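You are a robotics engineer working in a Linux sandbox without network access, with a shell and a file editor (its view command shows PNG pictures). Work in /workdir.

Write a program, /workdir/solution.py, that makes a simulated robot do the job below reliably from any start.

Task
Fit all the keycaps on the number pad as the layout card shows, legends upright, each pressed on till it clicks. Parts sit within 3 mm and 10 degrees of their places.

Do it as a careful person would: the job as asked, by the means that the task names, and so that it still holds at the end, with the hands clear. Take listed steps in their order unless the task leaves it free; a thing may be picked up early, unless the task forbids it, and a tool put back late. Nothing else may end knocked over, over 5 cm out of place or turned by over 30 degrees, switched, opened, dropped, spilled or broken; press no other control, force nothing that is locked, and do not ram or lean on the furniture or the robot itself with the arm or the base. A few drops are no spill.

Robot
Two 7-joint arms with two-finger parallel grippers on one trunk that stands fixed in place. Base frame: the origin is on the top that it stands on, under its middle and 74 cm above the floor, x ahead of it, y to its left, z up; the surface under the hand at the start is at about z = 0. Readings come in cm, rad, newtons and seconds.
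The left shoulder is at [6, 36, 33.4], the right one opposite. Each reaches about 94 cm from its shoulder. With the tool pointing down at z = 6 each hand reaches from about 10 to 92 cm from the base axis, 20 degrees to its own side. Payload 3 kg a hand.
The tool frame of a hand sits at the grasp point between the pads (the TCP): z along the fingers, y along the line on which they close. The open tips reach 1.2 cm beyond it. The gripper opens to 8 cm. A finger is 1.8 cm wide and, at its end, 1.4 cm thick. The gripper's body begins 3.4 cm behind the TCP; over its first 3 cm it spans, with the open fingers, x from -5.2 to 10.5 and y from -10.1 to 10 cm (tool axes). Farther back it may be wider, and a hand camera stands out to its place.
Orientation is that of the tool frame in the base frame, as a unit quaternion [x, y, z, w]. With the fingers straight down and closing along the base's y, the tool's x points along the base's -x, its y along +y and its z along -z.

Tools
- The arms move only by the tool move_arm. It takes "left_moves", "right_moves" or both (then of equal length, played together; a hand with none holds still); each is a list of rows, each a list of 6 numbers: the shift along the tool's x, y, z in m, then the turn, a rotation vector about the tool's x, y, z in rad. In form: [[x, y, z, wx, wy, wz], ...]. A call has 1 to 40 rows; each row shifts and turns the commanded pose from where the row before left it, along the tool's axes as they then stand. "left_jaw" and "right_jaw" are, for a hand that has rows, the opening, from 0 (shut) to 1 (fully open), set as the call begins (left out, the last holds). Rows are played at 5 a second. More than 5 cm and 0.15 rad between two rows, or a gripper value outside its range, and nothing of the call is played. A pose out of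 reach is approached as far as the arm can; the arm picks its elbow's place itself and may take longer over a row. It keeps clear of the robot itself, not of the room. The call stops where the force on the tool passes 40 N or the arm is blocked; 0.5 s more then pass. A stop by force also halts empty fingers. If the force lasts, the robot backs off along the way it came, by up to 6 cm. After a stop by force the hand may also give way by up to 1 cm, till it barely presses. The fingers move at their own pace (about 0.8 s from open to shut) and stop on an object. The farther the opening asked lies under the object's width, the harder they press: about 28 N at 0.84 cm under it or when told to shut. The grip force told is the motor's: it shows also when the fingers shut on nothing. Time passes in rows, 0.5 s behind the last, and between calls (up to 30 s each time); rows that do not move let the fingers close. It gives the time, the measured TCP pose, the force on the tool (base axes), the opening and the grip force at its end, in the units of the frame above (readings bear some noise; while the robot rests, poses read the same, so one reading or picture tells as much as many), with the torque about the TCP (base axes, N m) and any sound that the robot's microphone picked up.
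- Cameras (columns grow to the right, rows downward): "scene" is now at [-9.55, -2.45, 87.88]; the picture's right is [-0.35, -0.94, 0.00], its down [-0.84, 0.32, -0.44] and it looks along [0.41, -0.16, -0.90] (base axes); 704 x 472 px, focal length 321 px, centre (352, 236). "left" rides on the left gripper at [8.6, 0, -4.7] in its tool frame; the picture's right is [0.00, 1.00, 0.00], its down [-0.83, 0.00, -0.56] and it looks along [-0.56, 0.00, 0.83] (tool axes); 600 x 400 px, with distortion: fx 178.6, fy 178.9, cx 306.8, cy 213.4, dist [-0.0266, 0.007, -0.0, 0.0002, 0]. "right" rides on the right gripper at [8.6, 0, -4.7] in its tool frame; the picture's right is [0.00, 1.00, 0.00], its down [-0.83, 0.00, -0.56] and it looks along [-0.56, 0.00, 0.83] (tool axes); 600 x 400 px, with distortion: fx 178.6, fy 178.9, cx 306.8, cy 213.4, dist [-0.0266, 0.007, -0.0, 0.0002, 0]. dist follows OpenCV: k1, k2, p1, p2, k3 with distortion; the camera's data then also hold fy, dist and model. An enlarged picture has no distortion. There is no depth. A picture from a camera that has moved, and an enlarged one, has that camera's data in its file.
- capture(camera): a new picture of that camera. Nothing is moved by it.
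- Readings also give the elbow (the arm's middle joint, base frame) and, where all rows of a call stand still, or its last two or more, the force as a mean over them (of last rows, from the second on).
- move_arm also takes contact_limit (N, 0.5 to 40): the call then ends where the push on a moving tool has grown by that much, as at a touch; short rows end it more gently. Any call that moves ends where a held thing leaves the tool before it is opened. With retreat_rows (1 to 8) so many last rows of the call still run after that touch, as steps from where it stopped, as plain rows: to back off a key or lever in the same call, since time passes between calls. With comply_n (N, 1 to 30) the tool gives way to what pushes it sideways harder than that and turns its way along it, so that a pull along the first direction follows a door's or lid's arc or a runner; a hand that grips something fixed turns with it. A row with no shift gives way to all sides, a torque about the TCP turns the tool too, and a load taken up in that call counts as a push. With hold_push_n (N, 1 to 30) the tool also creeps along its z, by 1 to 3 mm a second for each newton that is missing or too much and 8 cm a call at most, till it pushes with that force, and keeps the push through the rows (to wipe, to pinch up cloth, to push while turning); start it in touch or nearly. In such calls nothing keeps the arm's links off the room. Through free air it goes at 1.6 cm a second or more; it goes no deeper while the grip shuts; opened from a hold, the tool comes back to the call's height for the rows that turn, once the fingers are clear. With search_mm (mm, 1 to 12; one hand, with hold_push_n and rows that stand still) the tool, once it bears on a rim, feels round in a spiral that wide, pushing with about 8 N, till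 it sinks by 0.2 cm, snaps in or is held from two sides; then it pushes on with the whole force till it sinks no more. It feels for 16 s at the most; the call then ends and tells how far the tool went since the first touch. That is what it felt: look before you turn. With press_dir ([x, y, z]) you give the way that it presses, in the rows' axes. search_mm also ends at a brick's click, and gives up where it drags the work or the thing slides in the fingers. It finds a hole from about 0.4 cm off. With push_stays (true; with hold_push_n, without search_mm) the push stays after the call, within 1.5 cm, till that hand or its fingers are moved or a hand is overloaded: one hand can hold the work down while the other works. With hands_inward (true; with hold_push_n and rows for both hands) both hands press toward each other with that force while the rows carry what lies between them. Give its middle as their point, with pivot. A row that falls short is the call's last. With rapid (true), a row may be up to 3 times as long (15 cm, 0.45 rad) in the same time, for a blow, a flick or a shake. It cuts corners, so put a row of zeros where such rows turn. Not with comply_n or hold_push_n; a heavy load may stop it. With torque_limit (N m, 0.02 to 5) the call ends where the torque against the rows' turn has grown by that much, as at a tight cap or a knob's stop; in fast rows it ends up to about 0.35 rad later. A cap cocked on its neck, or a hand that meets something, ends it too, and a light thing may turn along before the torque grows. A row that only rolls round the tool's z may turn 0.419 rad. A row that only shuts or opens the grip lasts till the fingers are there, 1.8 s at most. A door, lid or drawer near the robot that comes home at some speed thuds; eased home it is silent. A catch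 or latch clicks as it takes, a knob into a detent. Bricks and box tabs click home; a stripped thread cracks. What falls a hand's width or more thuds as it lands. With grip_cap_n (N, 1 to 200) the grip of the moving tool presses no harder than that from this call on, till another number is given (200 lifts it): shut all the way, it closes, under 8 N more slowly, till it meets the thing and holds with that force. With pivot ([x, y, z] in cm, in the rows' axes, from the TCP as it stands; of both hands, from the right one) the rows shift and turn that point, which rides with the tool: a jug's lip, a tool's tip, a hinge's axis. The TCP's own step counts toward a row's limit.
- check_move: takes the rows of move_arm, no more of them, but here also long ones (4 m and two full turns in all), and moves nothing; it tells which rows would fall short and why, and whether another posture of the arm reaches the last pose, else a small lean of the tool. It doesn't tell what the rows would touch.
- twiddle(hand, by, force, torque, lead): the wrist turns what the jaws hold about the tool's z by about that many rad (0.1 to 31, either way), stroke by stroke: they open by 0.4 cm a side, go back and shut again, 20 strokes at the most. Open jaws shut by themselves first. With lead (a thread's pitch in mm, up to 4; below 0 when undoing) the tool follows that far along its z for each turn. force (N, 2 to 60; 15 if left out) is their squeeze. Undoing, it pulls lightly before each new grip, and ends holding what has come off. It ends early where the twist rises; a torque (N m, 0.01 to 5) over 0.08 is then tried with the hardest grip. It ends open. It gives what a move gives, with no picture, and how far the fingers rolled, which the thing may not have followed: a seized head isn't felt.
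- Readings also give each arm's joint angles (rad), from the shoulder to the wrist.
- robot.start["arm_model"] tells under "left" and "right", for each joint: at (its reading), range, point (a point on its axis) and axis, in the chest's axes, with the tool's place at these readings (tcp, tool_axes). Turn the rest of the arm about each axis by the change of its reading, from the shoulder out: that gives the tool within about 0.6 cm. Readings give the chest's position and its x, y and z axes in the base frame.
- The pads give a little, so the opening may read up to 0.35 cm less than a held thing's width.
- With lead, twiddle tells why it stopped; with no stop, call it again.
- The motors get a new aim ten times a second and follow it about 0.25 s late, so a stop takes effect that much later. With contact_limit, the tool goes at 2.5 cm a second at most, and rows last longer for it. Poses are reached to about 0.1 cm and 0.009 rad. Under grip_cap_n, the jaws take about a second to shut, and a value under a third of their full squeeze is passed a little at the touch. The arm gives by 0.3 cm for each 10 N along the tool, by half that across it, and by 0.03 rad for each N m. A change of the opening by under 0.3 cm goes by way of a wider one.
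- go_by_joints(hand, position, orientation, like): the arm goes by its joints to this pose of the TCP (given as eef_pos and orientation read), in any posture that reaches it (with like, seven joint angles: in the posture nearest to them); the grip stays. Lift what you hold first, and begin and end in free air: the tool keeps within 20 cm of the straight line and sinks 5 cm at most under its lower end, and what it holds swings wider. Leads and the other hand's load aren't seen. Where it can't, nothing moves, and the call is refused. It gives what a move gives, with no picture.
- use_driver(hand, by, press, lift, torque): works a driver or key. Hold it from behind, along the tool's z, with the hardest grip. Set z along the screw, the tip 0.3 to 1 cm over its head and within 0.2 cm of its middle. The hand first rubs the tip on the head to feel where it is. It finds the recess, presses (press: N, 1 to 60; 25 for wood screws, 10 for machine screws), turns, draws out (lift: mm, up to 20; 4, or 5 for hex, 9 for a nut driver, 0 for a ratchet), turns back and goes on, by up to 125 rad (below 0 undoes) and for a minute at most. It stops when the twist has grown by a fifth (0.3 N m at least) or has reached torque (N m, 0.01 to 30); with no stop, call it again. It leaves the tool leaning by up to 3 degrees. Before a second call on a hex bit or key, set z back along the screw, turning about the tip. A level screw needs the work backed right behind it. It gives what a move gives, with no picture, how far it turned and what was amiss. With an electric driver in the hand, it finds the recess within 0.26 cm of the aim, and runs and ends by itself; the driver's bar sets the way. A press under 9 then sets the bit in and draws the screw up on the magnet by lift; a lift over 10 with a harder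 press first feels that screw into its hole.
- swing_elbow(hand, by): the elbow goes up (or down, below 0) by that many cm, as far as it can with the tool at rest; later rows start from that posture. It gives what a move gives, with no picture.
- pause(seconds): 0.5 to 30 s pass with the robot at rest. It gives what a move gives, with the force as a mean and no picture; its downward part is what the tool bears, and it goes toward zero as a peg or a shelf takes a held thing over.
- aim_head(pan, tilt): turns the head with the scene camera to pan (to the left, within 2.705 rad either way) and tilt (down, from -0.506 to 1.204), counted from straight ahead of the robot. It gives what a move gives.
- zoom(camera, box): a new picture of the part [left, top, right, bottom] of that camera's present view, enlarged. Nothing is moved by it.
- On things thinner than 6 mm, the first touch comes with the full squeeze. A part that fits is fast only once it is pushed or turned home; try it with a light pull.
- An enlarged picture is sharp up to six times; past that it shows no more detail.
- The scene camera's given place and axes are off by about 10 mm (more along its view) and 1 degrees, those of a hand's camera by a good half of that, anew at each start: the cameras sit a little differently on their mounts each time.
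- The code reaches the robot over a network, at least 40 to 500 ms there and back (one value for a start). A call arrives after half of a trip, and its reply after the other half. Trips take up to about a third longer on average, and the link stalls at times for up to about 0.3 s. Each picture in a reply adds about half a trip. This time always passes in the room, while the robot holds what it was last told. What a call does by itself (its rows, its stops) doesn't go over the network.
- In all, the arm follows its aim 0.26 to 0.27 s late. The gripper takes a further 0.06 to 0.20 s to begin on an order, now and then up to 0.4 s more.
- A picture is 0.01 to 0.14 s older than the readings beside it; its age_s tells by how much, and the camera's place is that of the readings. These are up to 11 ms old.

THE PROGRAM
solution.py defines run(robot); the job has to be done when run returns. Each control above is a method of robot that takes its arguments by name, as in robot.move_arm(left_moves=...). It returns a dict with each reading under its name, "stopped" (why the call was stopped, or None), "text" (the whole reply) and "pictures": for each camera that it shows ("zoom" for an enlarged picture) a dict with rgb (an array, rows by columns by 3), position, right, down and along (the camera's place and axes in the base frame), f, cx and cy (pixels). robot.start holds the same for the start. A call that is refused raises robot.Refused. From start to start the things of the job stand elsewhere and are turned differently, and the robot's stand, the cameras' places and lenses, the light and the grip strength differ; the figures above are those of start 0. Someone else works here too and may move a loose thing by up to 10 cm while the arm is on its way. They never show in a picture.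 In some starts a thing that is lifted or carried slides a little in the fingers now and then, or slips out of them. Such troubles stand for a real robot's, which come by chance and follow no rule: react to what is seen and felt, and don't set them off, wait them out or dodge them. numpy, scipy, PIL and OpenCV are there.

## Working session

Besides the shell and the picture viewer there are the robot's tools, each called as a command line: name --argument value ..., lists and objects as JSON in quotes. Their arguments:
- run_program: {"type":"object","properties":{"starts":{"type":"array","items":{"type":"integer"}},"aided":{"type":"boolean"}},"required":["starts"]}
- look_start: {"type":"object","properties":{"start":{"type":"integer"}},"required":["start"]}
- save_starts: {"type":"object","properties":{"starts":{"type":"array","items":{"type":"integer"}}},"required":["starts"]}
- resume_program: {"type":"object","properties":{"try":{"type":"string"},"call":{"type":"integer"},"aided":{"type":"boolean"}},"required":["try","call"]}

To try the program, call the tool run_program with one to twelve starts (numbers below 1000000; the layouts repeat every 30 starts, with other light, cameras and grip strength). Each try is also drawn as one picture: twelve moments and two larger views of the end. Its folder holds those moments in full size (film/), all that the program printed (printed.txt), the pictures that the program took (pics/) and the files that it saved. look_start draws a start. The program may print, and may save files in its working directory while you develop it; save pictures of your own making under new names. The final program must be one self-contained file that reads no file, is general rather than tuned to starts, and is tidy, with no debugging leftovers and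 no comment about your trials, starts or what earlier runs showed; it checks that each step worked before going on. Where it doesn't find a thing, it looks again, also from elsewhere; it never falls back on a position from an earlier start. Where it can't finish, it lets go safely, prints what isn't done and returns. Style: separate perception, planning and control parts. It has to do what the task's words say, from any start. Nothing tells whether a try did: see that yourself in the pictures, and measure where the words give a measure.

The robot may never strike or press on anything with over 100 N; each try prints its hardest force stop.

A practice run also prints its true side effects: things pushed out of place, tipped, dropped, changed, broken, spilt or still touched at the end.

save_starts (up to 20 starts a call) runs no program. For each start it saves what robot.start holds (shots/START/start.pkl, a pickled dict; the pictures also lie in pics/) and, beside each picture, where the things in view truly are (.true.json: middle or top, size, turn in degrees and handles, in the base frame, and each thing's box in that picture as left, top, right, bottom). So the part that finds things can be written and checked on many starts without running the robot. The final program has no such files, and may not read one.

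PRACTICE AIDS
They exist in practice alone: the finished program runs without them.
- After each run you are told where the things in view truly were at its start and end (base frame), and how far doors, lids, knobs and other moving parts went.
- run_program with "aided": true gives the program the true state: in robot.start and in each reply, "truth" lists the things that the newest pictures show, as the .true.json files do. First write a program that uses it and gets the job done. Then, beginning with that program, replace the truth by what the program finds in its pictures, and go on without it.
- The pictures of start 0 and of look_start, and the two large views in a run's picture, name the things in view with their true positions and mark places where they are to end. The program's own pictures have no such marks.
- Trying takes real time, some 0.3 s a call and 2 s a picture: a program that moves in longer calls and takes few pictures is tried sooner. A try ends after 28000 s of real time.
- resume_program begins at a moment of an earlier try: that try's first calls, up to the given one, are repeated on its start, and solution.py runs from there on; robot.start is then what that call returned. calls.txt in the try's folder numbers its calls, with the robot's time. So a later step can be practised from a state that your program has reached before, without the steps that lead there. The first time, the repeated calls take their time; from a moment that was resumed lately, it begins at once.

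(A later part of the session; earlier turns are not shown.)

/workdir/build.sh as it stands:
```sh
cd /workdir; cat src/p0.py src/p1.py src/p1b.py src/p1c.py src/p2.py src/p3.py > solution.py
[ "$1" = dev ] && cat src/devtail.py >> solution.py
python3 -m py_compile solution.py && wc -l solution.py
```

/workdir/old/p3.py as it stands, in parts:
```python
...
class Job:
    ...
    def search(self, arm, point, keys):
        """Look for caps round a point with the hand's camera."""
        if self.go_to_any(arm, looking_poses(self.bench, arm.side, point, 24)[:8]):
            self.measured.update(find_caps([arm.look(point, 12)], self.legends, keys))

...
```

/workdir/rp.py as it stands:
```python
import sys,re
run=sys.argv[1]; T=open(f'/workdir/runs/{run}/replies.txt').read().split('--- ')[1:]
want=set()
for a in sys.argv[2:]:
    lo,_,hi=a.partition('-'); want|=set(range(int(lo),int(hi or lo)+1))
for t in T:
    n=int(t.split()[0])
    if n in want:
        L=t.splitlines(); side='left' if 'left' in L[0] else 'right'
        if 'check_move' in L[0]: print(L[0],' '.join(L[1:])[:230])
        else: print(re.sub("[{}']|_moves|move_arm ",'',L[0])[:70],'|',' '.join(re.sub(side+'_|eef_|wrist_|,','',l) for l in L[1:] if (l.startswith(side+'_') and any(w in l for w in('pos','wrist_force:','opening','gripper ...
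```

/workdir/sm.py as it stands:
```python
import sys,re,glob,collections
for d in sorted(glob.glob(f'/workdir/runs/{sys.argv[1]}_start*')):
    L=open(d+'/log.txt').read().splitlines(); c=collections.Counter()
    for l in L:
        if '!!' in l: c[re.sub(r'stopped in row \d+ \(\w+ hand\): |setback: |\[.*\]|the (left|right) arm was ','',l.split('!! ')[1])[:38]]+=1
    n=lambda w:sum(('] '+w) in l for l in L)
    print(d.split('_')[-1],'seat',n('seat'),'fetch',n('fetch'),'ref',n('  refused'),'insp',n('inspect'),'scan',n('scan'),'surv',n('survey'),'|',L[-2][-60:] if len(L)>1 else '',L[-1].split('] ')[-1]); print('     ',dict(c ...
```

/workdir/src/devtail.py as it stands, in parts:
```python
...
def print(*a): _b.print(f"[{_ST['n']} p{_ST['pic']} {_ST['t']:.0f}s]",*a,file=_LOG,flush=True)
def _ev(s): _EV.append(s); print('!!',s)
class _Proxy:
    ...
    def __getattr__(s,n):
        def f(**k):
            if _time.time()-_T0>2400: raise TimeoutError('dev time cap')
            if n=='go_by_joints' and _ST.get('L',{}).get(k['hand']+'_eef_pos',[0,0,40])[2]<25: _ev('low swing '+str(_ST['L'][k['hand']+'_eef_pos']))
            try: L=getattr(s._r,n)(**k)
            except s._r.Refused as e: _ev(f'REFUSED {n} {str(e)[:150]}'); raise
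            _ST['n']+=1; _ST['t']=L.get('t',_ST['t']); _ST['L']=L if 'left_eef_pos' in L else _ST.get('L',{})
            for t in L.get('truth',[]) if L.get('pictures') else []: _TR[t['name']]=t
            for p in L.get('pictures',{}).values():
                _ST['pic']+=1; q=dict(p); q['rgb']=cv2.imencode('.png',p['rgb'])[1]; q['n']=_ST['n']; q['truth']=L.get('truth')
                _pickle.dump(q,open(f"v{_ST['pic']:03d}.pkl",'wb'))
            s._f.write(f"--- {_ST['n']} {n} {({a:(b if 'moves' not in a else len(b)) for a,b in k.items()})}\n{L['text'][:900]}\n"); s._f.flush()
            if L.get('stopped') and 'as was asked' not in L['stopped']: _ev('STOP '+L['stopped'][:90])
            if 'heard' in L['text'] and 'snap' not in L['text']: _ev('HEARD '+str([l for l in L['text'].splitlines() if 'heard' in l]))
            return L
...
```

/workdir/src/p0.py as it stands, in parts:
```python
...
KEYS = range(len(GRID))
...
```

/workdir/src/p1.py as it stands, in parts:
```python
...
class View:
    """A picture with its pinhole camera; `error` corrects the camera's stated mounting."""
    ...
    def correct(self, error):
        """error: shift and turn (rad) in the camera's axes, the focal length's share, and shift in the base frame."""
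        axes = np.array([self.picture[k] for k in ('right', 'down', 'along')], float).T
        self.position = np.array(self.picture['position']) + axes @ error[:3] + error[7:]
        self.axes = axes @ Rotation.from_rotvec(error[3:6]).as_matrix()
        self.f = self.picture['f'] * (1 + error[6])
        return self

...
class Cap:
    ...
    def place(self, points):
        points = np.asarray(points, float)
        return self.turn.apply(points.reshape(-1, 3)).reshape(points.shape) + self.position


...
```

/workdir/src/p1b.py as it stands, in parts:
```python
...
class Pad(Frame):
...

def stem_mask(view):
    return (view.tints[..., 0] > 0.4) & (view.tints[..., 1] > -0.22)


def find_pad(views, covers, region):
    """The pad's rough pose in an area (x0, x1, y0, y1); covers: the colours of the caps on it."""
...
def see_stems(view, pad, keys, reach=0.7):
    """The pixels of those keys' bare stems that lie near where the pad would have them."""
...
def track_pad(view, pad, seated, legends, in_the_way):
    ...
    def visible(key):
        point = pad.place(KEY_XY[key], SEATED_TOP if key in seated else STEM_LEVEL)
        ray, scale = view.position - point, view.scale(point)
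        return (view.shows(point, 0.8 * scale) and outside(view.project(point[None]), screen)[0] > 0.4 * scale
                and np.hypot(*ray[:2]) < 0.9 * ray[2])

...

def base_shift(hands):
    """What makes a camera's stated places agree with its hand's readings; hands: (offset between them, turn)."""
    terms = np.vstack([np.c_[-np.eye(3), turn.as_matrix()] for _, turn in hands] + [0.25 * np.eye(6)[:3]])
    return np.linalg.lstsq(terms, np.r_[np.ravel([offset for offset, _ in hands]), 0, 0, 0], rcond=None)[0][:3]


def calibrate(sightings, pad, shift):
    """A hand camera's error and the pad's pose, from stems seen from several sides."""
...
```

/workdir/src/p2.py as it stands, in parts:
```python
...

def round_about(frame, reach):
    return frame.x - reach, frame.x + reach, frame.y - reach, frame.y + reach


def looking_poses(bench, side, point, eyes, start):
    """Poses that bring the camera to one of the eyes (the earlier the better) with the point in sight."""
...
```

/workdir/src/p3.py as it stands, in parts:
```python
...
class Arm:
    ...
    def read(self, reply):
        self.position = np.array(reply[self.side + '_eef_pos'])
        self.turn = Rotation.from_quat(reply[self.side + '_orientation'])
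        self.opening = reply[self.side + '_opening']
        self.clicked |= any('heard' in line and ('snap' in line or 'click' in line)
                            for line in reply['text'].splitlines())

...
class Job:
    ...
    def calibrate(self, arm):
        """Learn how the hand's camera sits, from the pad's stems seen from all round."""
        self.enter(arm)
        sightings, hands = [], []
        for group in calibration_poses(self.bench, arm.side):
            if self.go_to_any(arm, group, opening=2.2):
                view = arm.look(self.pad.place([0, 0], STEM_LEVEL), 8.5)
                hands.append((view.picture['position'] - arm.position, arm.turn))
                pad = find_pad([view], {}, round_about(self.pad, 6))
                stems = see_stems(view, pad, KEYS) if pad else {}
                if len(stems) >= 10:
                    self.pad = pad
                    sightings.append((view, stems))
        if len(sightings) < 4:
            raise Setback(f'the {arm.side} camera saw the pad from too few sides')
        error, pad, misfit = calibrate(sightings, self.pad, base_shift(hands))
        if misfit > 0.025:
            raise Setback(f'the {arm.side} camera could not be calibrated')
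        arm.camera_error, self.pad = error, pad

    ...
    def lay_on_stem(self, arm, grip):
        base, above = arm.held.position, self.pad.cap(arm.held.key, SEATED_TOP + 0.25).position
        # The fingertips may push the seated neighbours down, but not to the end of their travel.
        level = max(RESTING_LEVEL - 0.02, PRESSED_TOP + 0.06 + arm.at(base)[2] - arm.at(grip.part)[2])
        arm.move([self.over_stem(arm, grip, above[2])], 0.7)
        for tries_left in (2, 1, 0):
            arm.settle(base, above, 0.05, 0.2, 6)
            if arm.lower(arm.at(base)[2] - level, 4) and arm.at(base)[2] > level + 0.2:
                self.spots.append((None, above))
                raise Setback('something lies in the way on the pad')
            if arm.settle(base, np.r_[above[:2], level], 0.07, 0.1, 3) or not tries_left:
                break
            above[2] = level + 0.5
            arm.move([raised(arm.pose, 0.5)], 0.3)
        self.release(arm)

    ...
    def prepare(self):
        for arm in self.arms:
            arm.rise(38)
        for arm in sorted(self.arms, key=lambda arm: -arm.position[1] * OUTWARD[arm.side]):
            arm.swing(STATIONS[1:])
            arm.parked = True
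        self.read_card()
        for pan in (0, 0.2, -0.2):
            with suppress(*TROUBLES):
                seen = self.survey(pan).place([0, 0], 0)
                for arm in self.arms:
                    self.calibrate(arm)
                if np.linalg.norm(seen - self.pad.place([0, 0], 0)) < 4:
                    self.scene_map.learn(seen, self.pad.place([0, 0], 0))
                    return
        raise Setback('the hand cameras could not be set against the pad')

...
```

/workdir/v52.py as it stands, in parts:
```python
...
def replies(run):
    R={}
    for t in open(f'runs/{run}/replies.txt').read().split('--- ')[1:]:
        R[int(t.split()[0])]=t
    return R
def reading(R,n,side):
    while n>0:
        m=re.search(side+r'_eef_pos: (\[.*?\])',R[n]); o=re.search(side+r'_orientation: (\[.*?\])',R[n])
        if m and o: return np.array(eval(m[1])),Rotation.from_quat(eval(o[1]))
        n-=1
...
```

```bash
cd /workdir; cut -c1-260 runs/049_start5030/log.txt; python3 sm.py 049 | cut -c1-260
```

```text
[25 p15 21s] survey Pad(x=27.799999999999994, y=3.600000000000634, yaw=-90) 17 trays 2 boards 2 tents [[[45.7, -15.9], [46.5, 24.9]], [[54.8, 33.9], [54.7, 73.6]]] areas []
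[25 p15 21s]   enter left
[49 p22 55s] calibrated 7 [0.344, 0.206, 0.746, -0.0, 0.001, 0.001, 0.0, 0.04, 0.006, -0.064] 0.0054 Pad(x=27.410188269238972, y=3.4925355935735767, yaw=-89.96923322471532)
[49 p22 55s]   enter right
[78 p29 98s] !! setback: the right camera saw the pad from too few sides
[97 p42 115s] survey Pad(x=27.599999999999994, y=3.8000000000006366, yaw=-90) 17 trays 2 boards 2 tents [[[44.7, -14.2], [46.6, 25.1]], [[53.8, 37.2], [54.4, 73.0]]] areas []
[97 p42 115s]   enter left
[121 p49 151s] calibrated 7 [0.299, 0.141, 0.785, -0.004, 0.004, 0.001, 0.0, 0.029, 0.002, -0.031] 0.0078 Pad(x=27.405846153716478, y=3.491716326537527, yaw=-89.96098283810039)
[121 p49 151s]   enter right
[150 p56 194s] !! setback: the right camera saw the pad from too few sides
[169 p69 210s] survey Pad(x=27.999999999999993, y=3.200000000000628, yaw=-90) 17 trays 2 boards 2 tents [[[53.9, 34.3], [54.9, 74.0]], [[45.4, -15.9], [47.0, 25.3]]] areas []
[169 p69 210s]   enter left
[193 p76 247s] calibrated 7 [0.33, 0.172, 0.723, -0.002, 0.001, 0.0, -0.0, 0.042, 0.006, -0.079] 0.0064 Pad(x=27.404979924583646, y=3.4946138229979966, yaw=-89.94616766660458)
[193 p76 247s]   enter right
[222 p83 288s] !! setback: the right camera saw the pad from too few sides
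[222 p83 288s] !! setback: the hand cameras could not be set against the pad
[222 p83 288s] Stopped: the hand cameras could not be set against the pad.
[223 p83 290s] Not done: the caps in row 1, column 1; row 1, column 2; row 1, column 3; row 2, column 1; row 2, column 2; row 2, column 3; row 3, column 1; row 3, column 2; row 3, column 3; row 4, column 1; row 4, column 2; row 4, column 3; row 1, column 4; ro
[223 p83 290s] real 251
start5025 seat 18 fetch 6 ref 0 insp 15 scan 1 surv 1 | [732 p110 1148s] All the caps are fitted. real 876
      {'STOP the held thing left the tool; the': 1, 'the held thing left the tool; the comm': 1}
start5029 seat 19 fetch 5 ref 0 insp 11 scan 2 surv 1 | [717 p101 1129s] All the caps are fitted. real 847
      {'the cap is not where it was seen': 1, 'STOP the held thing left the tool; the': 1, 'the held thing left the tool; the comm': 1}
start5030 seat 0 fetch 0 ref 0 insp 0 scan 0 surv 3 |  column 4; row 4, column 4; row 5, column 1; row 5, column 3 real 251
      {'the right camera saw the pad from too ': 3, 'the hand cameras could not be set agai': 1}
start5031 seat 17 fetch 5 ref 0 insp 11 scan 0 surv 1 | [676 p97 1112s] All the caps are fitted. real 845
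      {}
start5032 seat 17 fetch 3 ref 0 insp 5 scan 1 surv 1 | [598 p90 966s] All the caps are fitted. real 737
      {'the cap is not where it was seen': 1}
start5033 seat 17 fetch 6 ref 0 insp 12 scan 0 surv 1 | [707 p98 1311s] All the caps are fitted. real 903
      {'STOP the held thing left the tool; the': 1, 'the held thing left the tool; the comm': 1}
start5035 seat 18 fetch 8 ref 0 insp 15 scan 0 surv 1 | [707 p104 1346s] All the caps are fitted. real 954
      {'the left arm fell short': 1}
start5038 seat 18 fetch 6 ref 0 insp 13 scan 1 surv 1 | [738 p112 1361s] All the caps are fitted. real 986
      {'STOP the held thing left the tool; the': 1, 'the held thing left the tool; the comm': 1}
start5039 seat 17 fetch 5 ref 0 insp 11 scan 0 surv 1 | [663 p97 1081s] All the caps are fitted. real 818
      {}
start5043 seat 18 fetch 4 ref 0 insp 9 scan 1 surv 1 | [643 p96 1035s] All the caps are fitted. real 786
      {'the cap is not where it was seen': 1, 'STOP the force on the tool passed its ': 1}
start5045 seat 19 fetch 3 ref 1 insp 8 scan 3 surv 1 | [653 p96 956s] All the caps are fitted. real 722
      {'the cap is not where it was seen': 1}
start5049 seat 17 fetch 32 ref 26 insp 13 scan 0 surv 1 | [672 p99 1059s] All the caps are fitted. real 859
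      {}
```

```bash
cd /workdir; python3 - <<'E'
def sub(f,a,b):
    s=open(f).read(); assert s.count(a)==1,(f,a,s.count(a)); open(f,'w').write(s.replace(a,b))
sub('src/p1b.py','''def base_shift(hands):''','''def name_stems(view, near):
    """The bare pad's rough pose and its stems, for a camera that may sit nearer or farther than stated."""
    finds = []
    for depth in (0, -1, 1, -2, 2, -3, 3, -4, 4):
        pad = find_pad([view.correct(depth * np.eye(10)[2])], {}, round_about(near, 6))
        finds.append((pad, see_stems(view, pad, KEYS, 0.4) if pad else {}))
    return max(finds, key=lambda find: len(find[1]))


def base_shift(hands):''')
sub('src/p1b.py','''def stem_mask(view):''','''def round_about(frame, reach):
    return frame.x - reach, frame.x + reach, frame.y - reach, frame.y + reach


def stem_mask(view):''')
sub('src/p2.py','''def round_about(frame, reach):
    return frame.x - reach, frame.x + reach, frame.y - reach, frame.y + reach


''','')
sub('src/p3.py','''                pad = find_pad([view], {}, round_about(self.pad, 6))
                stems = see_stems(view, pad, KEYS) if pad else {}
''','''                pad, stems = name_stems(view, self.pad)
''')
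E
cat > v56.py <<'E'
from v52 import *
import time
def cal(run,side,idx,pad,extra=np.zeros(3)):
    R=replies(run); S=[]; H=[]; t=time.process_time(); n=[]
    for i in idx:
        q=pic(run,i); p,r=reading(R,q['n'],side); ax=np.array([q[k] for k in('right','down','along')]).T
        q['position']=q['position']+ax@extra
        v=View(q); H.append((q['position']-p,r)); pd,st=name_stems(v,pad); n.append(len(st))
        if len(st)>=10: S.append((v,st)); pad=pd
    e,p,m=calibrate(S,pad,base_shift(H))
    print(run,side,extra,n,np.round(e[:3],2),f'{p.x:.3f} {p.y:.3f} {p.yaw:.2f} m={m:.4f} t={time.process_time()-t:.1f}',flush=True)
for ex in ([0,0,0],[0,0,1.5],[1.2,1.2,1.5],[0,0,-5]): cal('049_start5030','right',range(23,30),Pad(27.4,3.5,-90),np.array(ex))
for ex in ([0,0,0],[0,0,-1.5],[-1.2,1.2,-1.5],[0,0,5.5]): cal('046_start5023','left',range(16,23),Pad(27.4,13.5,-90),np.array(ex))
E
python3 v56.py; python3 - <<'E'
import glob,re,numpy as np
G=[];E=[]
for f in glob.glob('/workdir/runs/0[34]*/log.txt'):
    t=open(f).read().replace('np.float64(','').replace('),',',')
    s=re.search(r'survey Pad\(x=([-\d.]+), y=([-\d.]+)',t); c=re.search(r'calibrated.*Pad\(x=([-\d.]+), y=([-\d.]+)',t)
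    if s and c: G.append([float(s[1])-float(c[1]),float(s[2])-float(c[2])])
    E+=[eval(m)[:6] for m in re.findall(r'calibrated \d+ (\[.*?\])',t)]
G=np.unique(np.round(G,1),axis=0);E=np.array(E); print(len(G),G.std(0),np.sort(np.hypot(*G.T))[-10:]); print(len(E),E.std(0).round(3),abs(E).max(0))
E
```

```text
049_start5030 right [0 0 0] [17, 17, 17, 17, 17, 17, 17] [ 1.18 -0.23 -2.24] 27.416 3.488 -90.02 m=0.0087 t=4.5
049_start5030 right [0.  0.  1.5] [17, 17, 17, 17, 17, 17, 17] [ 1.18 -0.22 -3.75] 27.415 3.489 -90.02 m=0.0087 t=4.3
049_start5030 right [1.2 1.2 1.5] [17, 17, 17, 17, 17, 17, 17] [-0.02 -1.42 -3.75] 27.416 3.489 -90.02 m=0.0087 t=4.9
049_start5030 right [ 0  0 -5] [17, 17, 17, 17, 17, 17, 17] [ 1.18 -0.23  2.76] 27.420 3.485 -90.01 m=0.0084 t=4.6
046_start5023 left [0 0 0] [17, 17, 17, 17, 17, 17, 17] [ 0.12 -0.39  2.36] 27.405 13.494 -90.08 m=0.0107 t=4.2
046_start5023 left [ 0.   0.  -1.5] [17, 17, 17, 17, 17, 17, 17] [ 0.14 -0.38  3.83] 27.411 13.506 -90.24 m=0.0089 t=4.6
046_start5023 left [-1.2  1.2 -1.5] [17, 17, 15, 17, 17, 17, 17] [ 1.32 -1.58  3.85] 27.408 13.496 -90.11 m=0.0096 t=4.8
046_start5023 left [0.  0.  5.5] [17, 17, 17, 17, 17, 17, 17] [ 0.08 -0.41 -3.14] 27.403 13.495 -90.01 m=0.0046 t=4.2
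80 [1.12509722 1.03721306] [2.18403297 2.21359436 2.22036033 2.32594067 2.45967478 2.64007576
 2.6925824  2.91547595 3.08706981 3.22024844]
202 [0.368 0.336 0.722 0.006 0.006 0.007] [1.084 0.969 2.339 0.018 0.018 0.019]
```

```bash
cd /workdir; python3 - <<'E'
def sub(f,a,b):
    s=open(f).read(); assert s.count(a)==1,(f,a,s.count(a)); open(f,'w').write(s.replace(a,b))
sub('src/p3.py','''        for pan in (0, 0.2, -0.2):
            with suppress''','''        for pan, tolerance in ((0, 4), (0.2, 5), (-0.2, 7)):
            with suppress''')
sub('src/p3.py','''self.pad.place([0, 0], 0)) < 4:
                    self.scene_map''','''self.pad.place([0, 0], 0)) < tolerance:
                    self.scene_map''')
sub('src/devtail.py',"_ev('STOP '+L['stopped'][:90])","_ev('STOP '+L['stopped'][:90]); 'limit' in L['stopped'] and print(L['stopped'],[l for l in L['text'].splitlines() if 'stops so' in l])")
E
grep -B7 -A3 "force on the tool" runs/049_start5043/log.txt | cut -c1-170; n=$(grep "force on the tool" runs/049_start5043/log.txt | sed 's/^\[\([0-9]*\).*/\1/'); python3 rp.py 049_start5043 $((n-2))-$((n+1)); grep -B4 -A6 "fell short" runs/049_start5035/log.txt | cut -c1-170; grep -c refused runs/049_start5049/log.txt;  grep -B1 refused runs/049_start5049/log.txt | grep fetch | cut -c1-150 | sed -n '1,4p;24,30p'
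```

```text
[351 p62 529s] seat right six [42.6, -8.5, 0.8] -169 tilt 0 (180, 15, 1.4, 0.12, [-0.71, 0.0], 0, '')
[354 p63 533s]   sight [42.59, -8.52, 0.0] -168.7 ('err', [-0.01, -0.02, -0.03], -0.7, 'tilt', 0)
[357 p63 538s]     lower 5 False pinch 0.65 F [-0.2, 0.6, -0.3] 
[359 p63 542s]   held [-0.81, 0.0, 1.89] opening 1.41
[362 p64 546s]   track [0.01, -0.0, 0.11] 8
[367 p64 554s]     lower 4 True pinch 3.03 F [0.1, 0.7, 1.6] 
[367 p64 554s]   release [27.42, -7.5, 2.38] tilt 1 off [-0.0, -0.03, 0.14] opening 1.42
[368 p64 555s] !! STOP stopped in row 1 (right hand): the force on the tool passed its limit at 40 N (the reading
[371 p65 558s]   shows True 0.98 [0.03, -0.03, 0.0] ('err', [0.02, -0.07, -0.03], -0.6, 'tilt', 0)
[374 p65 566s]     lower 5 True pinch 3.07 F [-1.4, -0.1, 0.0] click
[376 p65 569s]   enter left
366 right: 1 | pos: [27.39 -7.75 5.7] force: [0.0 -0.1 -0.4] opening: 1.41 gripper_force: 7.0
367 right: 13, contact_limit: 4 | pos: [27.42 -7.81 4.42] force: [0.1 0.7 1.6] opening: 1.42 gripper_force: 6.6
368 right: 3, grip_cap_n: 8, right_jaw: 0.27749999999999997 | pos: [27.4 -7.85 4.46] force: [0.7 0.0 0.9] opening: 1.76 gripper_force: 0.1
369 right: 4 | pos: [27.38 -7.84 5.13] force: [-0.2 -0.8 -0.8] opening: 1.76 gripper_force: 0.0
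[260 p50 447s]   shows True 0.97 [0.0, -0.03, 0.0] ('err', [-0.03, 0.07, -0.03], 1.3, 'tilt', 0)
[264 p50 458s]     lower 5 True pinch 3.02 F [-0.6, 0.5, 1.1] click
[266 p50 461s]   enter left
[274 p50 488s] seat left five [12.7, -15.3, 0.8] 98 tilt 0 (90, 28, 1.4, 0.12, [-0.81, 0.0], 0, '')
[279 p50 498s] !! setback: the left arm fell short
[279 p50 498s]   enter left
[281 p50 503s] seat left two [30.9, -14.7, 0.8] 171 tilt 0 (90, 40, 1.4, 0.12, [-0.84, 0.0], 0, '')
[284 p51 508s]   sight [30.71, -14.64, 0.4] 171.1 ('err', [-0.09, 0.06, -0.03], 0.1, 'tilt', 0)
[287 p51 514s]     lower 5 False pinch 1.08 F [0.1, 0.3, 0.0] 
[289 p51 518s]   held [-1.31, 0.0, 1.76] opening 1.39
[292 p52 522s]   track [0.02, -0.06, -0.11] 9
26
[545 p85 849s] fetch left three [3.7, 24.9, 0.6] 100 tilt 0 (120, 55, 2.38, -0.15, [-0.67, -2.36], 1.5, 'push')
[545 p85 849s] fetch left three [3.7, 24.9, 0.6] 100 tilt 0 (120, 53, 2.38, -0.2, [-0.66, -2.36], 1.5, 'push')
[545 p85 849s] fetch left three [3.7, 24.9, 0.6] 100 tilt 0 (120, 55, 2.38, -0.15, [-0.79, -2.36], 1.5, 'push')
[545 p85 849s] fetch left three [3.7, 24.9, 0.6] 100 tilt 0 (120, 53, 2.38, -0.2, [-0.78, -2.36], 1.5, 'push')
[574 p87 879s] fetch left three [1.6, 24.2, 0.6] 101 tilt 0 (105, 57, 2.15, 0.1, [-0.9, -2.48], 1.5, 'push')
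[575 p87 879s] fetch left three [1.6, 24.2, 0.6] 101 tilt 0 (120, 55, 2.38, -0.15, [-0.9, -2.36], 0.7, 'push')
[575 p87 879s] fetch left three [1.6, 24.2, 0.6] 101 tilt 0 (120, 49, 2.38, -0.2, [-0.9, -2.36], 0.7, 'push')
```

```bash
cd /workdir; cat > v57.py <<'E'
import re,glob,numpy as np
rows=[]
for f in sorted(glob.glob('runs/04[0-9]*/log.txt')+glob.glob('runs/05*/log.txt')):
    L=open(f).read().replace('np.float64','').splitlines()
    bad=any(float(m)>0.012 for m in re.findall(r'calibrated \d+ \[.*?\] (\S+)','\n'.join(L)))
    for i,l in enumerate(L):
        m=re.search(r'\] (seat|finish|fetch) (\w+) (\w+).*tilt \d+ \((\d+), (-?\d+)',l)
        if m: kind,side,name,twist,pitch=m.groups()
        m=re.search(r'release (\[.*?\]) tilt (\d+) off (\[.*?\])',l)
        if m and kind=='seat' and eval(m[1])[2]>2 and not bad:
            p=re.search(r'lower 4 (\w+) pinch (\S+)',L[i-1]); nx=' '.join(L[i+1:i+4]); s=re.search(r"shows (\w+) \S+ \[.*?\] (?:\('err', \[.*?\], (\S+), 'tilt', (\S+)\))?",nx)
            if p and s:
                rows.append((eval(m[1])[2],float(p[2]),p[1]=='True','force on the tool' in L[i+1],s[1]=='True',abs(float(s[2] or 'nan')),int(pitch),name in('plus','enter','zero')))
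                if s[1]=='False': print(f[5:18],name,pitch,m[1],m[3],s[2],s[3])
A=np.array(rows,float); print(len(A))
for lo,hi in ((2,2.36),(2.36,2.39),(2.39,2.42),(2.42,2.45),(2.45,2.48),(2.48,2.52),(2.52,3)):
    a=A[(A[:,0]>=lo)&(A[:,0]<hi)]
    if len(a): print(lo,hi,len(a),'pinch',a[:,1].mean().round(2),'contact',a[:,2].sum(),'spike',a[:,3].sum(),'bad',(1-a[:,4]).sum(),'yaw',np.nanmean(a[:,5]).round(2),np.nanpercentile(a[:,5],95).round(1))
E
python3 v57.py
```

```text
045_start4058 plus 15 [28.35, -4.39, 2.38] [-0.04, -0.01, 0.14] 6.9 1
045_start4063 enter 15 [24.59, 10.53, 2.37] [0.03, -0.04, 0.13] 7.7 2
921
2 2.36 101 pinch 3.08 contact 1.0 spike 0.0 bad 0.0 yaw 3.15 3.8
2.36 2.39 143 pinch 3.11 contact 3.0 spike 2.0 bad 2.0 yaw 1.07 3.1
2.39 2.42 195 pinch 3.13 contact 3.0 spike 2.0 bad 0.0 yaw 2.52 3.2
2.42 2.45 188 pinch 3.14 contact 2.0 spike 1.0 bad 0.0 yaw 1.18 3.3
2.45 2.48 154 pinch 3.16 contact 2.0 spike 0.0 bad 0.0 yaw 1.06 3.4
2.48 2.52 108 pinch 3.18 contact 1.0 spike 0.0 bad 0.0 yaw 1.14 3.3
2.52 3 32 pinch 3.19 contact 0.0 spike 0.0 bad 0.0 yaw 1.18 3.2
```

```bash
cd /workdir; sed -i 's/level = max(RESTING_LEVEL - 0.02, PRESSED_TOP + 0.06 + /level = max(RESTING_LEVEL + 0.03, PRESSED_TOP + 0.11 + /' src/p3.py; grep -n "level = max(REST" src/p3.py; sh build.sh dev; awk 'length>120{print FILENAME": "FNR": "length}' src/p*.py; mkdir -p old/src_050; cp src/p*.py src/devtail.py old/src_050/
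```

```text
529:        level = max(RESTING_LEVEL + 0.03, PRESSED_TOP + 0.11 + arm.at(base)[2] - arm.at(grip.part)[2])
2037 solution.py
```

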